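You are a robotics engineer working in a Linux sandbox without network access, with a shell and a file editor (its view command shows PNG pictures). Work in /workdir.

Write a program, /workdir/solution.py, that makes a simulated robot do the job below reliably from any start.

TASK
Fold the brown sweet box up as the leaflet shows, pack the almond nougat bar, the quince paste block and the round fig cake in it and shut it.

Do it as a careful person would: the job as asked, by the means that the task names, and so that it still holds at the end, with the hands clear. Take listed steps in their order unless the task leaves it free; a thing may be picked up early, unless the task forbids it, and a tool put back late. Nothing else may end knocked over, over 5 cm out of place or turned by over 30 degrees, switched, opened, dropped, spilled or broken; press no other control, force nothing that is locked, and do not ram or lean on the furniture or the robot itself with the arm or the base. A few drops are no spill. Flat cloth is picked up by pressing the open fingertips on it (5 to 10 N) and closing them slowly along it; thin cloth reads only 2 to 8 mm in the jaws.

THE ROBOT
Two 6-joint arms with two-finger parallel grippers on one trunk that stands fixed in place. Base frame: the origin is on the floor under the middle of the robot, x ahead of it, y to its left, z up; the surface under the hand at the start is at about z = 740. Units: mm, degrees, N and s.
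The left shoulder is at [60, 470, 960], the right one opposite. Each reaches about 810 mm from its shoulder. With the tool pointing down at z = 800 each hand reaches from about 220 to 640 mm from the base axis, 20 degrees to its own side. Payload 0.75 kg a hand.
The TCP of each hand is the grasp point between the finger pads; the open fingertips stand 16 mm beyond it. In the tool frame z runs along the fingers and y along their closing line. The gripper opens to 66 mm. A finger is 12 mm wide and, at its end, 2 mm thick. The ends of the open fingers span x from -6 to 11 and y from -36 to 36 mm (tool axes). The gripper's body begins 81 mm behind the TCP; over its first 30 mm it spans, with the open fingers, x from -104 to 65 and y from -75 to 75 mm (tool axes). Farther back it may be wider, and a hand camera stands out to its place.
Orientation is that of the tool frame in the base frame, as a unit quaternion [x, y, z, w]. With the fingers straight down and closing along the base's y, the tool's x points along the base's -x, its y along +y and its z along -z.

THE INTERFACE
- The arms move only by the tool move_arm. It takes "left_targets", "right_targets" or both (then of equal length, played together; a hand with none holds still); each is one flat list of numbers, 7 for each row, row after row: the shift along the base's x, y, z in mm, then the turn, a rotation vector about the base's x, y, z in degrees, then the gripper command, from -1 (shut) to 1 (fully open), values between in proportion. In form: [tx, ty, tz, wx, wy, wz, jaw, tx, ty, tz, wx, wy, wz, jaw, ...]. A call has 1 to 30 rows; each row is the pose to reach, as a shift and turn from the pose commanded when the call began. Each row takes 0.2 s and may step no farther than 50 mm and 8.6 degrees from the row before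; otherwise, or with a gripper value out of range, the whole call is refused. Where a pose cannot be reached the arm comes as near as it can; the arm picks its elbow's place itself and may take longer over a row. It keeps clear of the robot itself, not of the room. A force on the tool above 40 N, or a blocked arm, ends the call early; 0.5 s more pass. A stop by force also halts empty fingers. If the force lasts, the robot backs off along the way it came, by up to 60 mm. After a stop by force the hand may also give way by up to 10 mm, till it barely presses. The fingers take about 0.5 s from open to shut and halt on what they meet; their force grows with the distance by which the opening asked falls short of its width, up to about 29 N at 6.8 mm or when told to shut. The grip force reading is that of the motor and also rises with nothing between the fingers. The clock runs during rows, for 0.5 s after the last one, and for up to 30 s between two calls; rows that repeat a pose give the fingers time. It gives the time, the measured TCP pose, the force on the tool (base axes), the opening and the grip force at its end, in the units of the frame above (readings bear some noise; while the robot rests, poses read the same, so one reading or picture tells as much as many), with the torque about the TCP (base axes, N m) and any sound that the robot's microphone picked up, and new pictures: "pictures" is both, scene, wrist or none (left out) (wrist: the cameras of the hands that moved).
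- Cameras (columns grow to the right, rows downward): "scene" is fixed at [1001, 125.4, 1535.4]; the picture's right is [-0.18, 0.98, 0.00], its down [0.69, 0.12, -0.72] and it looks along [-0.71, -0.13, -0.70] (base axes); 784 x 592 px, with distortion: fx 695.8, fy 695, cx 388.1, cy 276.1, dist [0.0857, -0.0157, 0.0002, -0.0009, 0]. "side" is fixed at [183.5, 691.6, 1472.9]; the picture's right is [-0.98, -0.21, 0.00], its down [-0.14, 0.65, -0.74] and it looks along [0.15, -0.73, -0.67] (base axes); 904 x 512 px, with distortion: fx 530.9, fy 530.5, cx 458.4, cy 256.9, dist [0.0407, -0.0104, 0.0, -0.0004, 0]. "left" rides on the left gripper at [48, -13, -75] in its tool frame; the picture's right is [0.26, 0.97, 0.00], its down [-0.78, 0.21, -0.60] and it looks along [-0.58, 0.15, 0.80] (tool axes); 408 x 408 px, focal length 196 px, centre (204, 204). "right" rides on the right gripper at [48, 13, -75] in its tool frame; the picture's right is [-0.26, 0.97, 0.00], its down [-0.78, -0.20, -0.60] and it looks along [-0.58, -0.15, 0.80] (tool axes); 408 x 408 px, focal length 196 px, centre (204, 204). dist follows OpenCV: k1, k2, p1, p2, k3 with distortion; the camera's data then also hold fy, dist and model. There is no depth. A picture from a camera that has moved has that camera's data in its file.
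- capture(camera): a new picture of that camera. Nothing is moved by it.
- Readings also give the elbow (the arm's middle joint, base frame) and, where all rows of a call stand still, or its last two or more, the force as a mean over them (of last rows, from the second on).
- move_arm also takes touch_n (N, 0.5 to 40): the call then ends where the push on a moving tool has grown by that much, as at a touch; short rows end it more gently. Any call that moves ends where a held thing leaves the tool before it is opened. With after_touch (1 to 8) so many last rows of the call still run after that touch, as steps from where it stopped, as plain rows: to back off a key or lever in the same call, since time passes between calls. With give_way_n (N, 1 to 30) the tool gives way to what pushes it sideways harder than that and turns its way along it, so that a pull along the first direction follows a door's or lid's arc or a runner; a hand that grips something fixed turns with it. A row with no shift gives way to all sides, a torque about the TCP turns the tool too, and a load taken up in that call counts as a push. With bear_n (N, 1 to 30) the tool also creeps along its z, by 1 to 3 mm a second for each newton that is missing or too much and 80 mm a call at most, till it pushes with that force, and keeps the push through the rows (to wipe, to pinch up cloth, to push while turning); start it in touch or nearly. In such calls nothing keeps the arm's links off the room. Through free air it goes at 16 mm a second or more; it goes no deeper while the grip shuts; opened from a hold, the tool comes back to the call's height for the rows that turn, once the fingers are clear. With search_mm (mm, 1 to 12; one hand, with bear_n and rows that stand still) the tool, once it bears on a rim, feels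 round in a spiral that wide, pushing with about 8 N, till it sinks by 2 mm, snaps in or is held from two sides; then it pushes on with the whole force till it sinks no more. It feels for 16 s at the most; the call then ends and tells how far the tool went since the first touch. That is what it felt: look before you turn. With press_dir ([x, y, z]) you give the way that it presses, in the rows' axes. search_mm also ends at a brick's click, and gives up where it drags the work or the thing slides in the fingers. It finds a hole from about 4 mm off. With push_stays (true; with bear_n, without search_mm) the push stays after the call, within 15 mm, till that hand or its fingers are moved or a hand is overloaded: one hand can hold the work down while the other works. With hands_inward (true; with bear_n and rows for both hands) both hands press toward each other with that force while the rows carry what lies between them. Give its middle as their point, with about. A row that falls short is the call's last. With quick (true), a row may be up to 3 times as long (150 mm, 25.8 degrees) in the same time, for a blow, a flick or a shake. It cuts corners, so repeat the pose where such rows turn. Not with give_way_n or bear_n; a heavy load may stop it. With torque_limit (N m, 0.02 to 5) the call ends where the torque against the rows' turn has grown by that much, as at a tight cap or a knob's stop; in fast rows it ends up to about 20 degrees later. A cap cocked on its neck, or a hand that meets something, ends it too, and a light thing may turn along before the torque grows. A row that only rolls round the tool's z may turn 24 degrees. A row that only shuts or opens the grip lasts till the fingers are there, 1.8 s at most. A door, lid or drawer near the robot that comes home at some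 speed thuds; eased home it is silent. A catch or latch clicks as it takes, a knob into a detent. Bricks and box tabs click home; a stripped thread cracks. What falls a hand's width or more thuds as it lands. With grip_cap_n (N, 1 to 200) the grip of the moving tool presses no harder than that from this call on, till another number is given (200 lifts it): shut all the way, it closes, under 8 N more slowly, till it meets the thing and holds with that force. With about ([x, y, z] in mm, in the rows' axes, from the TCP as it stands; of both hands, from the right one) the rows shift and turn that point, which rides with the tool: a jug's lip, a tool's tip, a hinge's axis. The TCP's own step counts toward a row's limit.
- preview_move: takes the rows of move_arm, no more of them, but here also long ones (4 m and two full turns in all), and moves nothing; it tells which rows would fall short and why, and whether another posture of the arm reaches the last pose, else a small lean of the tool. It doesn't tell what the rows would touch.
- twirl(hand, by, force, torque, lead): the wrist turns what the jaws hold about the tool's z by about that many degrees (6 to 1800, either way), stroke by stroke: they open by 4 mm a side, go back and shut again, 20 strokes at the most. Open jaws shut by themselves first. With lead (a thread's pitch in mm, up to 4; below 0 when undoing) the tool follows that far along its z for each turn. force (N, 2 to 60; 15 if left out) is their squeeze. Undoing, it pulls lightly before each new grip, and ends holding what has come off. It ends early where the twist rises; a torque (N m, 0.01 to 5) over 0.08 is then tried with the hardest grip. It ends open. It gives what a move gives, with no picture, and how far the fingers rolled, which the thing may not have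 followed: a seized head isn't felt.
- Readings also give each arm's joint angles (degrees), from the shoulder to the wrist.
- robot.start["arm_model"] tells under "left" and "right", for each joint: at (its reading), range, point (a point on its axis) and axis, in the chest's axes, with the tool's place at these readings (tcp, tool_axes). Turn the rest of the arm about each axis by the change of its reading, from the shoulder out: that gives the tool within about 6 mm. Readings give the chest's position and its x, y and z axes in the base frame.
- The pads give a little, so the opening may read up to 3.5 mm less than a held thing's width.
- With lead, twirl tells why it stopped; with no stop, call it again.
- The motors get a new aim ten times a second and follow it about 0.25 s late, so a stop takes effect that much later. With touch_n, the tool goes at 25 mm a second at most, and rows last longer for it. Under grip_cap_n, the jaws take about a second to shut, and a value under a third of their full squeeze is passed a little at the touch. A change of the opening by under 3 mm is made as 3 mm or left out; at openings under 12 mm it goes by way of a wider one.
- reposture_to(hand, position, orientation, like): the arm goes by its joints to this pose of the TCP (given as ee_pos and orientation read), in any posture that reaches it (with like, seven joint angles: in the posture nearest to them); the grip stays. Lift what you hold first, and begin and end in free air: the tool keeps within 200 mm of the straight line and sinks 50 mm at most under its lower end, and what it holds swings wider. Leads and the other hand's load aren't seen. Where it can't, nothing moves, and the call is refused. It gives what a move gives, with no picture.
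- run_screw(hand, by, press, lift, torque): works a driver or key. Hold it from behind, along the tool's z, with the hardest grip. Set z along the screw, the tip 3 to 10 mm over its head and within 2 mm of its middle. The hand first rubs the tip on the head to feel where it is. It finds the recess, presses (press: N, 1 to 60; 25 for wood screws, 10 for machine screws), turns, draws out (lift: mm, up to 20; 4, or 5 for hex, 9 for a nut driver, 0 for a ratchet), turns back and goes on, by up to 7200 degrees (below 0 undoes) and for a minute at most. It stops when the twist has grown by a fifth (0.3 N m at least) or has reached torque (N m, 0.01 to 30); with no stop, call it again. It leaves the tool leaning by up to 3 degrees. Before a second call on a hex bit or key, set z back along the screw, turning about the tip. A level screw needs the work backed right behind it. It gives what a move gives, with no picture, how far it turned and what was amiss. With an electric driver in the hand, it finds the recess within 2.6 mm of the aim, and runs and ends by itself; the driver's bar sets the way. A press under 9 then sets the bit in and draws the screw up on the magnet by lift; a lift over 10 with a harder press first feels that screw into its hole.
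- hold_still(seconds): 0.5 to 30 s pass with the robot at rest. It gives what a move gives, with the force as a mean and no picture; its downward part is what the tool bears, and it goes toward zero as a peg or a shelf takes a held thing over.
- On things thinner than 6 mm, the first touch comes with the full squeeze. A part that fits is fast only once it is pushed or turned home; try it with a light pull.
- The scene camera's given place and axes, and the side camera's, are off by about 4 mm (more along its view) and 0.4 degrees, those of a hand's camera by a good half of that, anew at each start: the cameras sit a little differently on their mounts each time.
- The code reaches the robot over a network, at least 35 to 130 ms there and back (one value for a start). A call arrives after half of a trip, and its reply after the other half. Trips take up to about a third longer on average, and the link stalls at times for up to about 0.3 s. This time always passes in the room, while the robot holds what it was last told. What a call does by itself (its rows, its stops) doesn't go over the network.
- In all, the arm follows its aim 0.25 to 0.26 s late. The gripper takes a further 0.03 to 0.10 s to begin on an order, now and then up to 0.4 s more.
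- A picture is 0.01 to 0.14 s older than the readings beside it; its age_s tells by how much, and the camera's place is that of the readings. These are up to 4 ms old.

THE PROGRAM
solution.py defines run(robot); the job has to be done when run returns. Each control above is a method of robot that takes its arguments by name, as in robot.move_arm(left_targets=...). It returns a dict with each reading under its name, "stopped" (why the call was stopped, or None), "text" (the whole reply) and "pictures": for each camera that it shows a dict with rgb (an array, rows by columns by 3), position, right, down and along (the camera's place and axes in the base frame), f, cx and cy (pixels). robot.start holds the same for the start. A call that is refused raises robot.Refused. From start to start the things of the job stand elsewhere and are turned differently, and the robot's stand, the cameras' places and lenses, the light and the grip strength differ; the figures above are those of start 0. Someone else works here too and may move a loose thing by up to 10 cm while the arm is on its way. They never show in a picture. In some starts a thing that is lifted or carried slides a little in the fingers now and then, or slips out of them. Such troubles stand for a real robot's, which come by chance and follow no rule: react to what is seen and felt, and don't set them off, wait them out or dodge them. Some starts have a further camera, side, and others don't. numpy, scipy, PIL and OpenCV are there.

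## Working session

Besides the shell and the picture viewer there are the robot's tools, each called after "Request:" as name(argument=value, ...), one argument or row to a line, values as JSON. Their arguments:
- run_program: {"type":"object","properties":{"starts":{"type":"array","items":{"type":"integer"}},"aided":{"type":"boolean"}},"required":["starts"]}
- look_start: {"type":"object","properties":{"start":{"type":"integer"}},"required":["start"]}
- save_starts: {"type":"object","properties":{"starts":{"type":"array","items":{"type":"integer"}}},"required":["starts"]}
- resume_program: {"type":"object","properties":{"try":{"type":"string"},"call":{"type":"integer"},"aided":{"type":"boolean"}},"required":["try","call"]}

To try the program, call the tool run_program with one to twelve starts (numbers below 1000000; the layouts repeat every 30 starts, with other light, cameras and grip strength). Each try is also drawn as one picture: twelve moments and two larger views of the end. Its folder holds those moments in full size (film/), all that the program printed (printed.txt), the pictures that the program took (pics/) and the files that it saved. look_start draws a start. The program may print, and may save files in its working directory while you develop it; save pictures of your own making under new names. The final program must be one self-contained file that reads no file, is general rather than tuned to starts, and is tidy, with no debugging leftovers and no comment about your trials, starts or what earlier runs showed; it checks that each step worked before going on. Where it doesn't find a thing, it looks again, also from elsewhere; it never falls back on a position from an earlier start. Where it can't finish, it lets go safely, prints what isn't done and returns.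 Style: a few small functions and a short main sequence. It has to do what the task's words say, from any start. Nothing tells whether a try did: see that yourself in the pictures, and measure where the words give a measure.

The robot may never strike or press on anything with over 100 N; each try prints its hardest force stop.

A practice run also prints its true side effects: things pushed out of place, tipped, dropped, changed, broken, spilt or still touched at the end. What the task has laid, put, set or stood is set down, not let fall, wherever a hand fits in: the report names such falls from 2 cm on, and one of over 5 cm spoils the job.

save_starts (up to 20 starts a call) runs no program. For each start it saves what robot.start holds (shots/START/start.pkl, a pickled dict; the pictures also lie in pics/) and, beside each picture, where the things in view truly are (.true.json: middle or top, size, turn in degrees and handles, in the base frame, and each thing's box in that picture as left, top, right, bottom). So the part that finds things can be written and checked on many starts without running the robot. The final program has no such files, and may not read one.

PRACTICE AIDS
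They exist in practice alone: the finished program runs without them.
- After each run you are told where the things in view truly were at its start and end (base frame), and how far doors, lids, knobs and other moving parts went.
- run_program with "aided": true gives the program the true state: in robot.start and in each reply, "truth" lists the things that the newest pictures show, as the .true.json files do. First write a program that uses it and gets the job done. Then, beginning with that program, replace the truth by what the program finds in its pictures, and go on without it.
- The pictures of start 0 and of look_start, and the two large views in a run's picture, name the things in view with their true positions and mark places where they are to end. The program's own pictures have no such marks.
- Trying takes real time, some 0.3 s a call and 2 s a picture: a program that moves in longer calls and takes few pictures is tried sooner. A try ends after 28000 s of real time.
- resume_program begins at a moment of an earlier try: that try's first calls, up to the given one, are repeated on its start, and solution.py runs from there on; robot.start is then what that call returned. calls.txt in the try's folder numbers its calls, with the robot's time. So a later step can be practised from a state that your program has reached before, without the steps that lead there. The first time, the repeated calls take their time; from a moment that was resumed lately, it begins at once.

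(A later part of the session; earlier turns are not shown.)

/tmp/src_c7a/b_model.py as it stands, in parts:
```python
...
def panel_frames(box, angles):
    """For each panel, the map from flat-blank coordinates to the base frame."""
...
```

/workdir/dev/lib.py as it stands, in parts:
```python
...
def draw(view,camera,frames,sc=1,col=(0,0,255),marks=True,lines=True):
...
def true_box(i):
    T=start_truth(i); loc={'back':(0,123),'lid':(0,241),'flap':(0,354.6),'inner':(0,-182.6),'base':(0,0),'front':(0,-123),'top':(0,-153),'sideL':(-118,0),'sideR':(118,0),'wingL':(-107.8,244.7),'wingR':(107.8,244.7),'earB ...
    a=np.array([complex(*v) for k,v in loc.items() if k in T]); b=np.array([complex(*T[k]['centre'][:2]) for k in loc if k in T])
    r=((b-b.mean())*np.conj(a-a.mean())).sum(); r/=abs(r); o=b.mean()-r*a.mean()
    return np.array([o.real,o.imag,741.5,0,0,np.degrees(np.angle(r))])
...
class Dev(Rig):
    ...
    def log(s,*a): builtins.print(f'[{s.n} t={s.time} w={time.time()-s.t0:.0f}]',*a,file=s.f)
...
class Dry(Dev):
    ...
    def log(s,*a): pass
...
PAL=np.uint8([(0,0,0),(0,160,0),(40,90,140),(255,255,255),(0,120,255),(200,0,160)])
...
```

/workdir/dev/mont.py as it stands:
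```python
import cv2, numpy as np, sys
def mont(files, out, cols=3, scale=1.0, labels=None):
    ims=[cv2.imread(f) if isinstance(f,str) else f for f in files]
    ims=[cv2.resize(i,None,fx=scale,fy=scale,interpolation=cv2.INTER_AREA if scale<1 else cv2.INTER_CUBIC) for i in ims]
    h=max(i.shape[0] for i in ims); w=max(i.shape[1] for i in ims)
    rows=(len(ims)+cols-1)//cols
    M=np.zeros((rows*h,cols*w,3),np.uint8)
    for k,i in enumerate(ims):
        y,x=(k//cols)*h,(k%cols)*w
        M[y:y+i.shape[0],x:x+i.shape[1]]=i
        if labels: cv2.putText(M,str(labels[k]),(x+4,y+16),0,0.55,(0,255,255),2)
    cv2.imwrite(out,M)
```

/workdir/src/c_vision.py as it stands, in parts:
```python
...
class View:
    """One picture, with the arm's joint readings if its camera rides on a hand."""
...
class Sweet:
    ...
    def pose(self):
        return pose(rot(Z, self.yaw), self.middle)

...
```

```bash
cd /workdir && cat > dev/gs.py <<'EOF'
import glob,re,collections,sys,numpy as np
D=collections.defaultdict(list)
for d in sorted(glob.glob(f'/workdir/runs/{sys.argv[1]}_*')):
    failed=0
    for l in open(d+'/log.txt'):
        if 'STEP' in l: step=int(l.split('STEP')[1].split()[0])
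        if 'Failed' in l: break
        if 'LOOK' in l:
            for k,e,t in re.findall(r'(\w+)=(-?\d+)/([-\d.?]+)',l):
                if k[:3]=={5:'sid',6:'sid',7:'ear',8:'ear',9:'fro',12:'win',13:'win',14:'fla',19:'lid'}.get(step): D[step,k,step==19 and int(e)>60].append((int(e),float(t) if t!='?' else np.nan))
for k,v in sorted(D.items()):
    v=np.array(v); print(k,len(v),'est',v[:,0].min(),v[:,0].max(),'true',np.nanmin(np.r_[v[:,1],999]),np.nanmax(np.r_[v[:,1],-9]))
EOF
python dev/gs.py '04[67]'; python - <<'EOF'
import sys; sys.path.insert(0,'/workdir/dev')
from lib import *
print(true_box(127),true_box(7),true_box(107),true_box(17))
ims=[]
for i in(127,85):
    s=pickle.load(open(f'shots/{i}/start.pkl','rb')); v=View('scene',s['pictures']['scene']); b=true_box(i); ims+=[draw(v,v.read,panel_frames(pose(rot(Z,b[5]),b[:3]),{}))[100:450,50:600],PAL[v.colours][100:450,50:600]]
mont(ims,'m1.png',4,.65,['']*4)
EOF
```

```text
(5, 'sideL', False) 1 est 85.0 85.0 true 85.5 85.5
(5, 'sideR', False) 15 est 22.0 88.0 true 20.4 88.1
(6, 'sideL', False) 14 est 80.0 95.0 true 86.4 89.4
(6, 'sideR', False) 1 est 90.0 90.0 true 87.9 87.9
(7, 'earBL', False) 5 est -21.0 -20.0 true -26.4 -9.0
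(7, 'earFL', False) 19 est -21.0 80.0 true -26.4 78.3
(7, 'earFR', False) 15 est 72.0 78.0 true 76.2 80.9
(8, 'earBL', False) 15 est 80.0 88.0 true 83.2 88.3
(8, 'earBR', False) 15 est 80.0 88.0 true 83.5 86.2
(8, 'earFR', False) 4 est 72.0 74.0 true 77.6 79.6
(9, 'front', False) 15 est 48.0 50.0 true 48.7 50.1
(12, 'wingR', False) 8 est 92.0 98.0 true 91.5 94.8
(13, 'wingL', False) 8 est 85.0 95.0 true 93.2 94.6
(14, 'flap', False) 8 est 65.0 68.0 true 65.3 69.1
(19, 'lid', False) 6 est 20.0 25.0 true 19.6 24.0
(19, 'lid', True) 6 est 90.0 90.0 true 92.6 94.1
[ 342.1 -157.8  741.5    0.     0.     8.7] [ 342.1 -157.9  741.5    0.     0.     8.7] [ 440.2 -121.3  741.5    0.     0.    -8.5] [ 440.2 -121.4  741.5    0.     0.    -8.5]
```

View /workdir/m1.png

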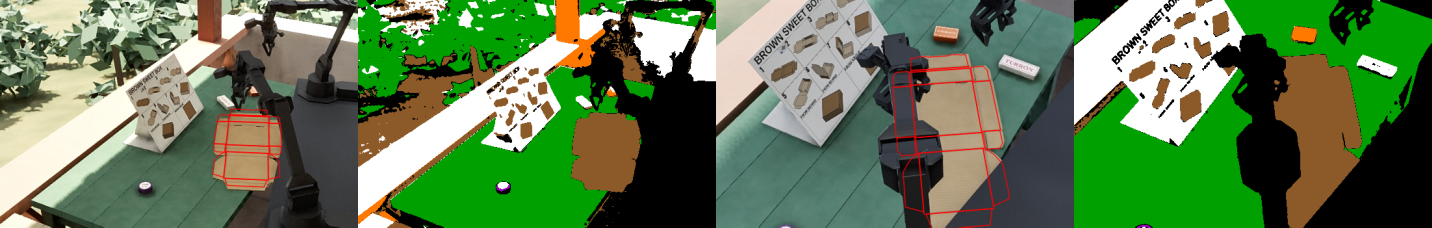

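```bash
cd /workdir && ls && wc -l src/*.py dev/lib.py && cat solution.py
```

```text
dev
m1.png
pics
runs
shots
solution.py
src
start0
  125 src/a_geom.py
   91 src/b_model.py
  360 src/c_vision.py
  217 src/d_motion.py
  325 src/e_fold.py
  159 src/f_pack.py
   47 src/g_main.py
  283 dev/lib.py
 1607 total
import sys; sys.path.insert(0,'/workdir/dev')
from lib import *
def run(robot): guard(robot, pipeline)
```

```bash
cd /workdir && cat src/a_geom.py src/b_model.py src/d_motion.py
```

```text
from contextlib import suppress
from itertools import product, takewhile

import cv2
import numpy as np
from scipy.ndimage import gaussian_filter1d, map_coordinates, minimum_filter1d
from scipy.spatial.transform import Rotation

# ------------------------------------------------------------------ geometry (mm, degrees)

X, Y, Z = np.eye(3)
TABLE = 740.0
HANDS = ("left", "right")


def unit(v):
    return np.asarray(v, float) / np.linalg.norm(v)


def rot(axis, degrees):
    return cv2.Rodrigues(unit(axis) * np.radians(degrees))[0]


def from_rotvec(degrees):
    return cv2.Rodrigues(np.radians(np.asarray(degrees, float)))[0]


def rotvec(R):
    return Rotation.from_matrix(R).as_rotvec(degrees=True)


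def pose(R=np.eye(3), p=(0, 0, 0)):
    T = np.eye(4)
    T[:3, :3], T[:3, 3] = R, p
    return T


def inv(T):
    return pose(T[:3, :3].T, -T[:3, 3] @ T[:3, :3])


def turn_about(point, axis, degrees):
    R = rot(axis, degrees)
    return pose(R, point - R @ point)


def apply(T, points):
    return np.asarray(points, float) @ T[:3, :3].T + T[:3, 3]


def nudged(T, step):
    """T shifted by step[:3] and turned about its own origin by step[3:], in base axes."""
    return pose(from_rotvec(step[3:]) @ T[:3, :3], T[:3, 3] + step[:3])


def step_between(A, B):
    return np.r_[B[:3, 3] - A[:3, 3], rotvec(B[:3, :3] @ A[:3, :3].T)]


def in_polygon(polygon, points):
    x, y = points[:, 0, None], points[:, 1, None]
    a = np.asarray(polygon, float)
    b = np.roll(a, -1, 0)
    across = a[:, 0] + (y - a[:, 1]) * (b[:, 0] - a[:, 0]) / (b[:, 1] - a[:, 1] + 1e-9)
    return (((a[:, 1] > y) != (b[:, 1] > y)) & (x < across)).sum(1) % 2 == 1


class Chain:
    """The kinematics of one arm."""

    JOINTS = [0, 1, 3, 4, 5, 6]

    def __init__(self, start, hand):
        model, chest = start["arm_model"][hand], np.array(start["chest position"])
        self.at, self.limits, points, axes = (
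            np.array(model[key])[self.JOINTS] for key in ("at", "range", "point", "axis"))
        self.points, self.axes = points + chest, np.array([unit(a) for a in axes])
        axes = Rotation.from_matrix(np.array(model["tool_axes"]).T).as_matrix()
        self.tool = pose(axes, np.array(model["tcp"]) + chest)

    def links(self, q):
        """The tool's pose, and a point on each joint's axis with that axis."""
        T, points, axes = np.eye(4), [], []
        for point, axis, turn in zip(self.points, self.axes, q - self.at):
            points.append(apply(T, point))
            axes.append(T[:3, :3] @ axis)
            T = T @ turn_about(point, axis, turn)
        return T @ self.tool, np.array(points), np.array(axes)

    def fk(self, q):
        return self.links(q)[0]

    def jacobian(self, q):
        T, points, axes = self.links(q)
        return T, np.vstack([np.radians(np.cross(axes, T[:3, 3] - points)).T, axes.T])

    def ik(self, T, q):
        """The joint angles near q that give the pose T, or None."""
        q = np.array(q, float)
        for _ in range(40):
            here, J = self.jacobian(q)
            miss = step_between(here, T)
            if np.abs(miss).max() < 0.02:
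                return q
            step = np.linalg.solve(J.T @ J + 1e-3 * np.eye(6), J.T @ miss)
            q += step * min(1, 20 / np.abs(step).max())
        return None

    def torques(self, q, point, force):
        """The joint torques (N m) that exert a force at a point of the tool."""
        T, points, axes = self.links(q)
        return (np.cross(apply(T, point) - points, force) * axes).sum(1) / 1000

    def weight(self, q):
        """The joint torques (N m) from the arm's own weight."""
        T, points, axes = self.links(q)
        middles = [points[0], points[[1, 2]].mean(0), points[[2, 4]].mean(0), points[3],
                   points[[4, 5]].mean(0), apply(T, [-8, 0, -100])]
        loads = np.triu(np.tile([0, 7.8, 7.4, 0, 1.5, 6.4], (6, 1)))
        return (np.cross(loads @ middles - loads.sum(1)[:, None] * points, -Z) * axes).sum(1) / 1000

    def margin(self, q):
        return min((q - self.limits[:, 0]).min(), (self.limits[:, 1] - q).min())


# ------------------------------------------------------------------ the blank
# Box frame: origin in the middle of the bottom panel, Y toward the lid, Z up.

CARD = 3.0


def both_sides(half):
    return half + [(-x, y) for x, y in half[::-1]]


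def mirrored(outline, sx, sy=1):
    return [(sx * x, sy * y) for x, y in outline][::sx * sy]


def blank_panels():
    """name: (parent, point on the crease, crease axis, outline lying flat, anticlockwise)."""
    ear = [(94.5, 93), (142.5, 93), (142.5, 136), (133, 153.3), (94.5, 153.3)]
    wing = [(87, 153), (100.5, 158.5), (114.5, 174), (131.5, 205), (131.5, 308), (87, 326)]
    inner = [(33, -208.5), (35, -211.5), (65, -211.5), (67, -208.5), (85.5, -208.5), (88, -156.5)]
    side = [(91.5, -93), (144.5, -93), (144.5, 93), (91.5, 93)]
    panels = {
        "base": (None, 0 * X, X, both_sides([(91.5, -96.5), (91.5, 96.5)])),
        "front": ("base", -96.5 * Y, -X, both_sides([(91.5, -149.5), (91.5, -96.5)])),
        "top": ("front", -149.5 * Y, -X, both_sides([(88, -156.5), (88, -149.5)])),
        "inner": ("top", -156.5 * Y, -X, both_sides(inner)),
        "back": ("base", 96.5 * Y, X, both_sides([(91.5, 96.5), (91.5, 149.5)])),
        "lid": ("back", 149.5 * Y, X, both_sides([(87, 149.5), (87, 332.5)])),
        "flap": ("lid", 332.5 * Y, X, both_sides([(82, 332.5), (70.5, 376.5)])),
    }
    for s, tag in ((1, "R"), (-1, "L")):
        panels["side" + tag] = ("base", s * 91.5 * X, -s * Y, mirrored(side, s))
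        panels["earF" + tag] = ("side" + tag, -93 * Y, -X, mirrored(ear, s, -1))
        panels["earB" + tag] = ("side" + tag, 93 * Y, X, mirrored(ear, s))
        panels["wing" + tag] = ("lid", s * 87 * X, -s * Y, mirrored(wing, s))
    return panels


PANELS = blank_panels()
NAMES = list(PANELS)
FOLDS = NAMES[1:]


def panel_frames(box, angles):
    """For each panel, the map from flat-blank coordinates to the base frame."""
    frames = {"base": box}
    for name in FOLDS:
        parent, point, axis, _ = PANELS[name]
        frames[name] = frames[parent] @ turn_about(point, axis, angles.get(name, 0))
    return frames


def carried_by(fold, name):
    return name is not None and (name == fold or carried_by(fold, PANELS[name][0]))


CUT, SLIT, CREASE = range(3)


def blank_marks(spacing=5):
    """Points along the cuts, slits and creases: rows of x, y, outward normal, kind, panel."""
    def on_card(p):
        return any(in_polygon(panel[3], p[None])[0] for panel in PANELS.values())

    marks = [(s * x, -91.2, 0, 1, SLIT, 0) for s in (1, -1) for x in range(35, 66, 4)]
    for index, (name, (parent, point, axis, outline)) in enumerate(PANELS.items()):
        corners = np.array(outline, float)
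        for a, b in zip(corners, np.roll(corners, -1, 0)):
            normal, count = unit([b[1] - a[1], a[0] - b[0]]), int(np.linalg.norm(b - a) / spacing)
            for p in a + np.outer((np.arange(count) + 0.5) / max(count, 1), b - a):
                if not on_card(p + 0.5 * normal):
                    marks.append((*p, *normal, CUT, index))
                    if name.startswith("ear") and on_card(p + 6 * normal):
                        marks.append((*(p + 1.5 * normal), *normal, SLIT, index))
                elif parent and abs((p - point[:2]) @ normal) < 0.1:
                    marks.append((*p, *normal, CREASE, index))
    return np.array(marks)


MARKS = blank_marks()
CARRIES = np.array([[carried_by(fold, name) for fold in FOLDS] for name in NAMES])


def outlines(frames):
    return [apply(frames[name], [(x, y, 0) for x, y in PANELS[name][3]]) for name in NAMES]


def outside(panel, radius, off=0, **angles):
    """A point outside a panel's middle line, in the box frame, so far from its crease."""
    return apply(panel_frames(np.eye(4), angles)[panel], PANELS[panel][1] + [0, radius, -CARD / 2 - off])


# ------------------------------------------------------------------ moving

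TIP = np.array([2.5, 0, 16.0])  # the middle of the fingertips in the tool frame
OPEN = 66.0
DOWN = np.diag([-1.0, 1, -1])
GIVE = np.array([0.5, 0.216, 0.252, 0.73, 0.7, 2.0])  # degrees that each joint yields per N m
SAG = np.array([0, 0.16, 0.185, 0.55, 0.42, 0])  # degrees per N m of the arm's own weight
DRAG = np.array([[0.3, 0.2, 0.28, 0.15, 0.13, 0.3], [0, 0.075, 0.065, 0, 0, 0]])  # friction: flat, by weight
CALIBRATION = [(340, 150, 900, 25, 10, 20), (380, 110, 840, 15, -15, 100), (300, 130, 830, 35, 15, 60), (340, 90, 850, 30, -10, 0)]


class Failed(Exception):
    """A step that cannot be finished."""


def tool(tip, along, closing, finger=0.0):
    """The tool pose with its fingers along `along`, and the fingertip at tool y = finger on `tip`."""
    z = unit(along)
    y = unit(closing - (closing @ z) * z)
    R = np.array([np.cross(y, z), y, z]).T
    return pose(R, np.asarray(tip, float) - R @ (TIP + finger * Y))


class Aim:
    """A true tool pose with its finger gap and the force that the fingertips are to exert."""

    def __init__(self, T, gap, force=(0, 0, 0)):
        self.T, self.gap, self.force = T, gap, np.asarray(force, float)

    def toward(self, other, share):
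        return Aim(nudged(self.T, step_between(self.T, other.T) * share),
                   self.gap + (other.gap - self.gap) * share, self.force + (other.force - self.force) * share)

    def rows_to(self, other, speed):
        shift, turn = np.linalg.norm(step_between(self.T @ pose(p=TIP), other.T @ pose(p=TIP)).reshape(2, 3), axis=1)
        return max(shift / speed, turn / 6) + np.linalg.norm(other.force - self.force) / 6


def raised(T, height):
    """A tool pose lifted so that the fingertips are at least so high over the table."""
    return pose(p=max(TABLE + height - apply(T, TIP)[2], 0) * Z) @ T


class Arm:
    """One arm: its readings, its standing order, and where it truly is."""

    def __init__(self, hand, world, start):
        self.hand, self.world, self.chain = hand, world, world.chains[hand]
        self.side = np.sign(self.chain.points[0][1])
        self.home = pose(DOWN, [340, self.side * 380, 930])
        self.update(start)
        self.restart(self.q)

    def update(self, reply):
        hand = self.hand
        self.read = pose(Rotation.from_quat(reply[hand + "_orientation"]).as_matrix(), reply[hand + "_ee_pos"])
        self.q = np.array(reply[hand + "_joint angles"])[Chain.JOINTS]
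        self.width, self.force = reply[hand + "_grip_width"], np.array(reply[hand + "_ft_force"])

    def restart(self, order):
        """Plan afresh from where the hand is, with these joint angles as the standing order."""
        self.order, self.aim = order, Aim(self.true, self.width)
        self.planned, self.strained, self.heading = self.q, self.q, np.zeros(6)

    @property
    def true(self):
        return self.world.correction(self.hand, self.q) @ self.read

    def solve(self, T, q):
        """The joint readings near q at which the tool truly is at T, or None if out of reach."""
        error = self.world[self.hand + " joints"]
        q = self.chain.ik(inv(self.world.foot(self.hand)) @ T, q + error)
        return q - error if q is not None and self.chain.margin(q - error) > 0.3 else None

    def posture(self, T):
        """The joint readings, with the elbow up and the wrist unflipped, that put the tool at T, or None."""
        x, y, _ = T[:3, 3] - self.chain.points[0]
        for roll in (0, 120, -120):
            q = self.solve(T, np.array([np.degrees(np.arctan2(y, x)) * self.chain.axes[0, 2], 30, 90, 0, 60, roll]))
            if q is not None and q[4] > 0:
                return q
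        return None

    def at(self, q):
        return self.world.foot(self.hand) @ self.chain.fk(q + self.world[self.hand + " joints"])

    def order_for(self, aim):
        """The joint angles to order so that the soft joints end up at the aim and exert its force."""
        q = self.solve(aim.T, self.planned)
        if q is None:
            raise Failed(f"the {self.hand} hand cannot reach {aim.T[:3, 3].round()}")
        weight, push = self.chain.weight(q), self.chain.torques(q, TIP, aim.force)
        strained = q + 0.2 * GIVE * push
        self.heading = np.clip(self.heading + (strained - self.strained) / 0.1, -1, 1)
        self.planned, self.strained = q, strained
        q = q - SAG * weight + GIVE * push + (DRAG[0] + DRAG[1] * np.abs(weight - push)) * self.heading
        return np.clip(q, *(self.chain.limits + [0.2, -0.2]).T)

    def stride(self, q, then):
        """How many rows a step between two orders fills."""
        shift, turn = np.linalg.norm(step_between(self.chain.fk(q), self.chain.fk(then)).reshape(2, 3), axis=1)
        return max(shift / 45, turn / 7.5, np.abs(then - q).max() / 12)


class Rig:
    """The robot with what it knows of its world."""

    def __init__(self, robot):
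        self.robot = robot
        self.world = World({hand: Chain(robot.start, hand) for hand in HANDS})
        self.arms = {hand: Arm(hand, self.world, robot.start) for hand in HANDS}
        self.fixed = [name for name in robot.start["pictures"] if name not in HANDS]

    def move(self, paths, speed=25, rest=0, batch=30, **options):
        """Take arms through their aims in step, at most `speed` mm a row and `batch` rows a call; gives the replies' text."""
        rows = {arm: [(arm.order, arm.aim.gap)] for arm in paths}
        for aims in zip(*paths.values()):
            count = 1 + int(max(arm.aim.rows_to(aim, speed) for arm, aim in zip(paths, aims)))
            for share in np.arange(1, count + 1) / count:
                steps = {arm: arm.aim.toward(aim, share) for arm, aim in zip(paths, aims)}
                spans = {arm: (rows[arm][-1][0], arm.order_for(step)) for arm, step in steps.items()}
                parts = 1 + int(max(arm.stride(*span) for arm, span in spans.items()))
                for arm, span in spans.items():
                    rows[arm] += [(q, steps[arm].gap) for q in np.linspace(*span, parts + 1)[1:]]
            for arm, aim in zip(paths, aims):
                arm.aim = aim
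        rows = {arm: r[1:] + r[-1:] * rest for arm, r in rows.items()}
        return "".join(self.send({arm: r[first:first + batch] for arm, r in rows.items()}, **options)
                       for first in range(0, max(map(len, rows.values())), batch))

    def send(self, rows, **options):
        targets = {arm.hand + "_targets": [float(v) for q, gap in r for v in (
            *step_between(arm.chain.fk(arm.order), arm.chain.fk(q)), np.clip(2 * gap / OPEN - 1, -1, 1))]
            for arm, r in rows.items()}
        reply = self.note(self.robot.move_arm(**targets, **options))
        trouble = reply["stopped"] or ("out of reach" in reply["text"] and "a pose was out of reach")
        for arm, r in rows.items():
            arm.order = r[-1][0]
            if trouble:
                arm.restart(arm.q - SAG * arm.chain.weight(arm.q))
                arm.aim.gap = min(r[0][1], arm.width)
        if trouble:
            raise Failed(trouble)
        return reply["text"]

    def note(self, reply):
        for arm in self.arms.values():
            arm.update(reply)
        return reply

    def go(self, arm, T, gap=None, force=(0, 0, 0), **options):
        return self.move({arm: [Aim(T, arm.aim.gap if gap is None else gap, force)]}, **options)

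    def travel(self, goals, height=85):
        """Stop pushing, then go up, across by the joints, and down to the goals."""
        paths = {}
        for arm, goal in goals.items():
            here, gap = arm.aim.T, arm.aim.gap
            ends = arm.solve(raised(here, height), arm.planned), arm.posture(raised(goal.T, height))
            if any(q is None for q in ends):
                raise Failed(f"the {arm.hand} hand has no way to {goal.T[:3, 3].round()}")
            paths[arm] = [Aim(here, gap)] + [Aim(raised(arm.at(q), height), g) for q, g in zip(
                np.linspace(*ends, 4), np.linspace(gap, goal.gap, 4))] + [goal]
        return self.move(paths)

    def park(self, *arms):
        self.travel({arm: Aim(arm.home, OPEN) for arm in arms or self.arms.values()}, 110)

    def withdraw(self):
        """Let go, rise clear, and go home by the joints, after which the standing orders are known for sure."""
        for arm in sorted(self.arms.values(), key=lambda arm: -arm.true[2, 3]):
            arm.restart(arm.order)
            for T in (arm.true, raised(arm.true, 150)):
                with suppress(Failed, self.robot.Refused):
                    self.go(arm, T, min(arm.width + 15, OPEN), rest=2, grip_cap_n=200)
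        for arm in self.arms.values():
            q = arm.chain.ik(arm.home, arm.posture(arm.home))
            with suppress(self.robot.Refused):
                self.note(self.robot.reposture_to(hand=arm.hand, position=arm.home[:3, 3].tolist(),
                                                  orientation=[0, 1, 0, 0], like=np.insert(q, 2, 0).tolist()))
                arm.restart(q)

    def wait(self, seconds):
        self.note(self.robot.hold_still(seconds=seconds))

    def view(self, name):
        picture = self.robot.capture(camera=name)["pictures"][name]
        return View(name, picture, self.arms[name].q if name in HANDS else None)

    def views(self, *arms):
        return [self.view(name) for name in self.fixed + [arm.hand for arm in arms]]

    def look(self, *arms, shift=2.0, folds=()):
        """Find the box and these folds again with the fixed cameras and those of these hands; gives how far it has moved."""
        views, corners = self.views(*arms), outlines(self.world.frames)[0]
        self.world.locate_box(views[:len(self.fixed)], 150, 30)
        self.world.loosen(shift, shift / 3)
        self.world.observe(views)
        self.world.gauge(views, folds)
        return np.linalg.norm(outlines(self.world.frames)[0] - corners, axis=1).max()

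    def find_blank(self):
        """Find the flat blank, then look at it from several poses of each hand to learn that arm's errors."""
        self.withdraw()
        self.world.x[self.world.part["box"]] = 450, 0, TABLE + CARD / 2, 0, 0, 0
        views = self.views()
        if self.world.locate_box(views + [View(name, self.robot.start["pictures"][name]) for name in self.fixed], 400, 180) <= 0.4:
            raise Failed("the blank is not to be seen")
        self.world.observe(views)
        for arm in self.arms.values():
            for x, y, z, tilt, nod, turn in CALIBRATION:
                R = rot(X, -arm.side * tilt) @ rot(Y, nod) @ rot(Z, -arm.side * turn) @ DOWN
                self.go(arm, pose(R, [x, arm.side * y, z]), speed=35, rest=1)
                self.look(arm, shift=0)
            self.park(arm)
```

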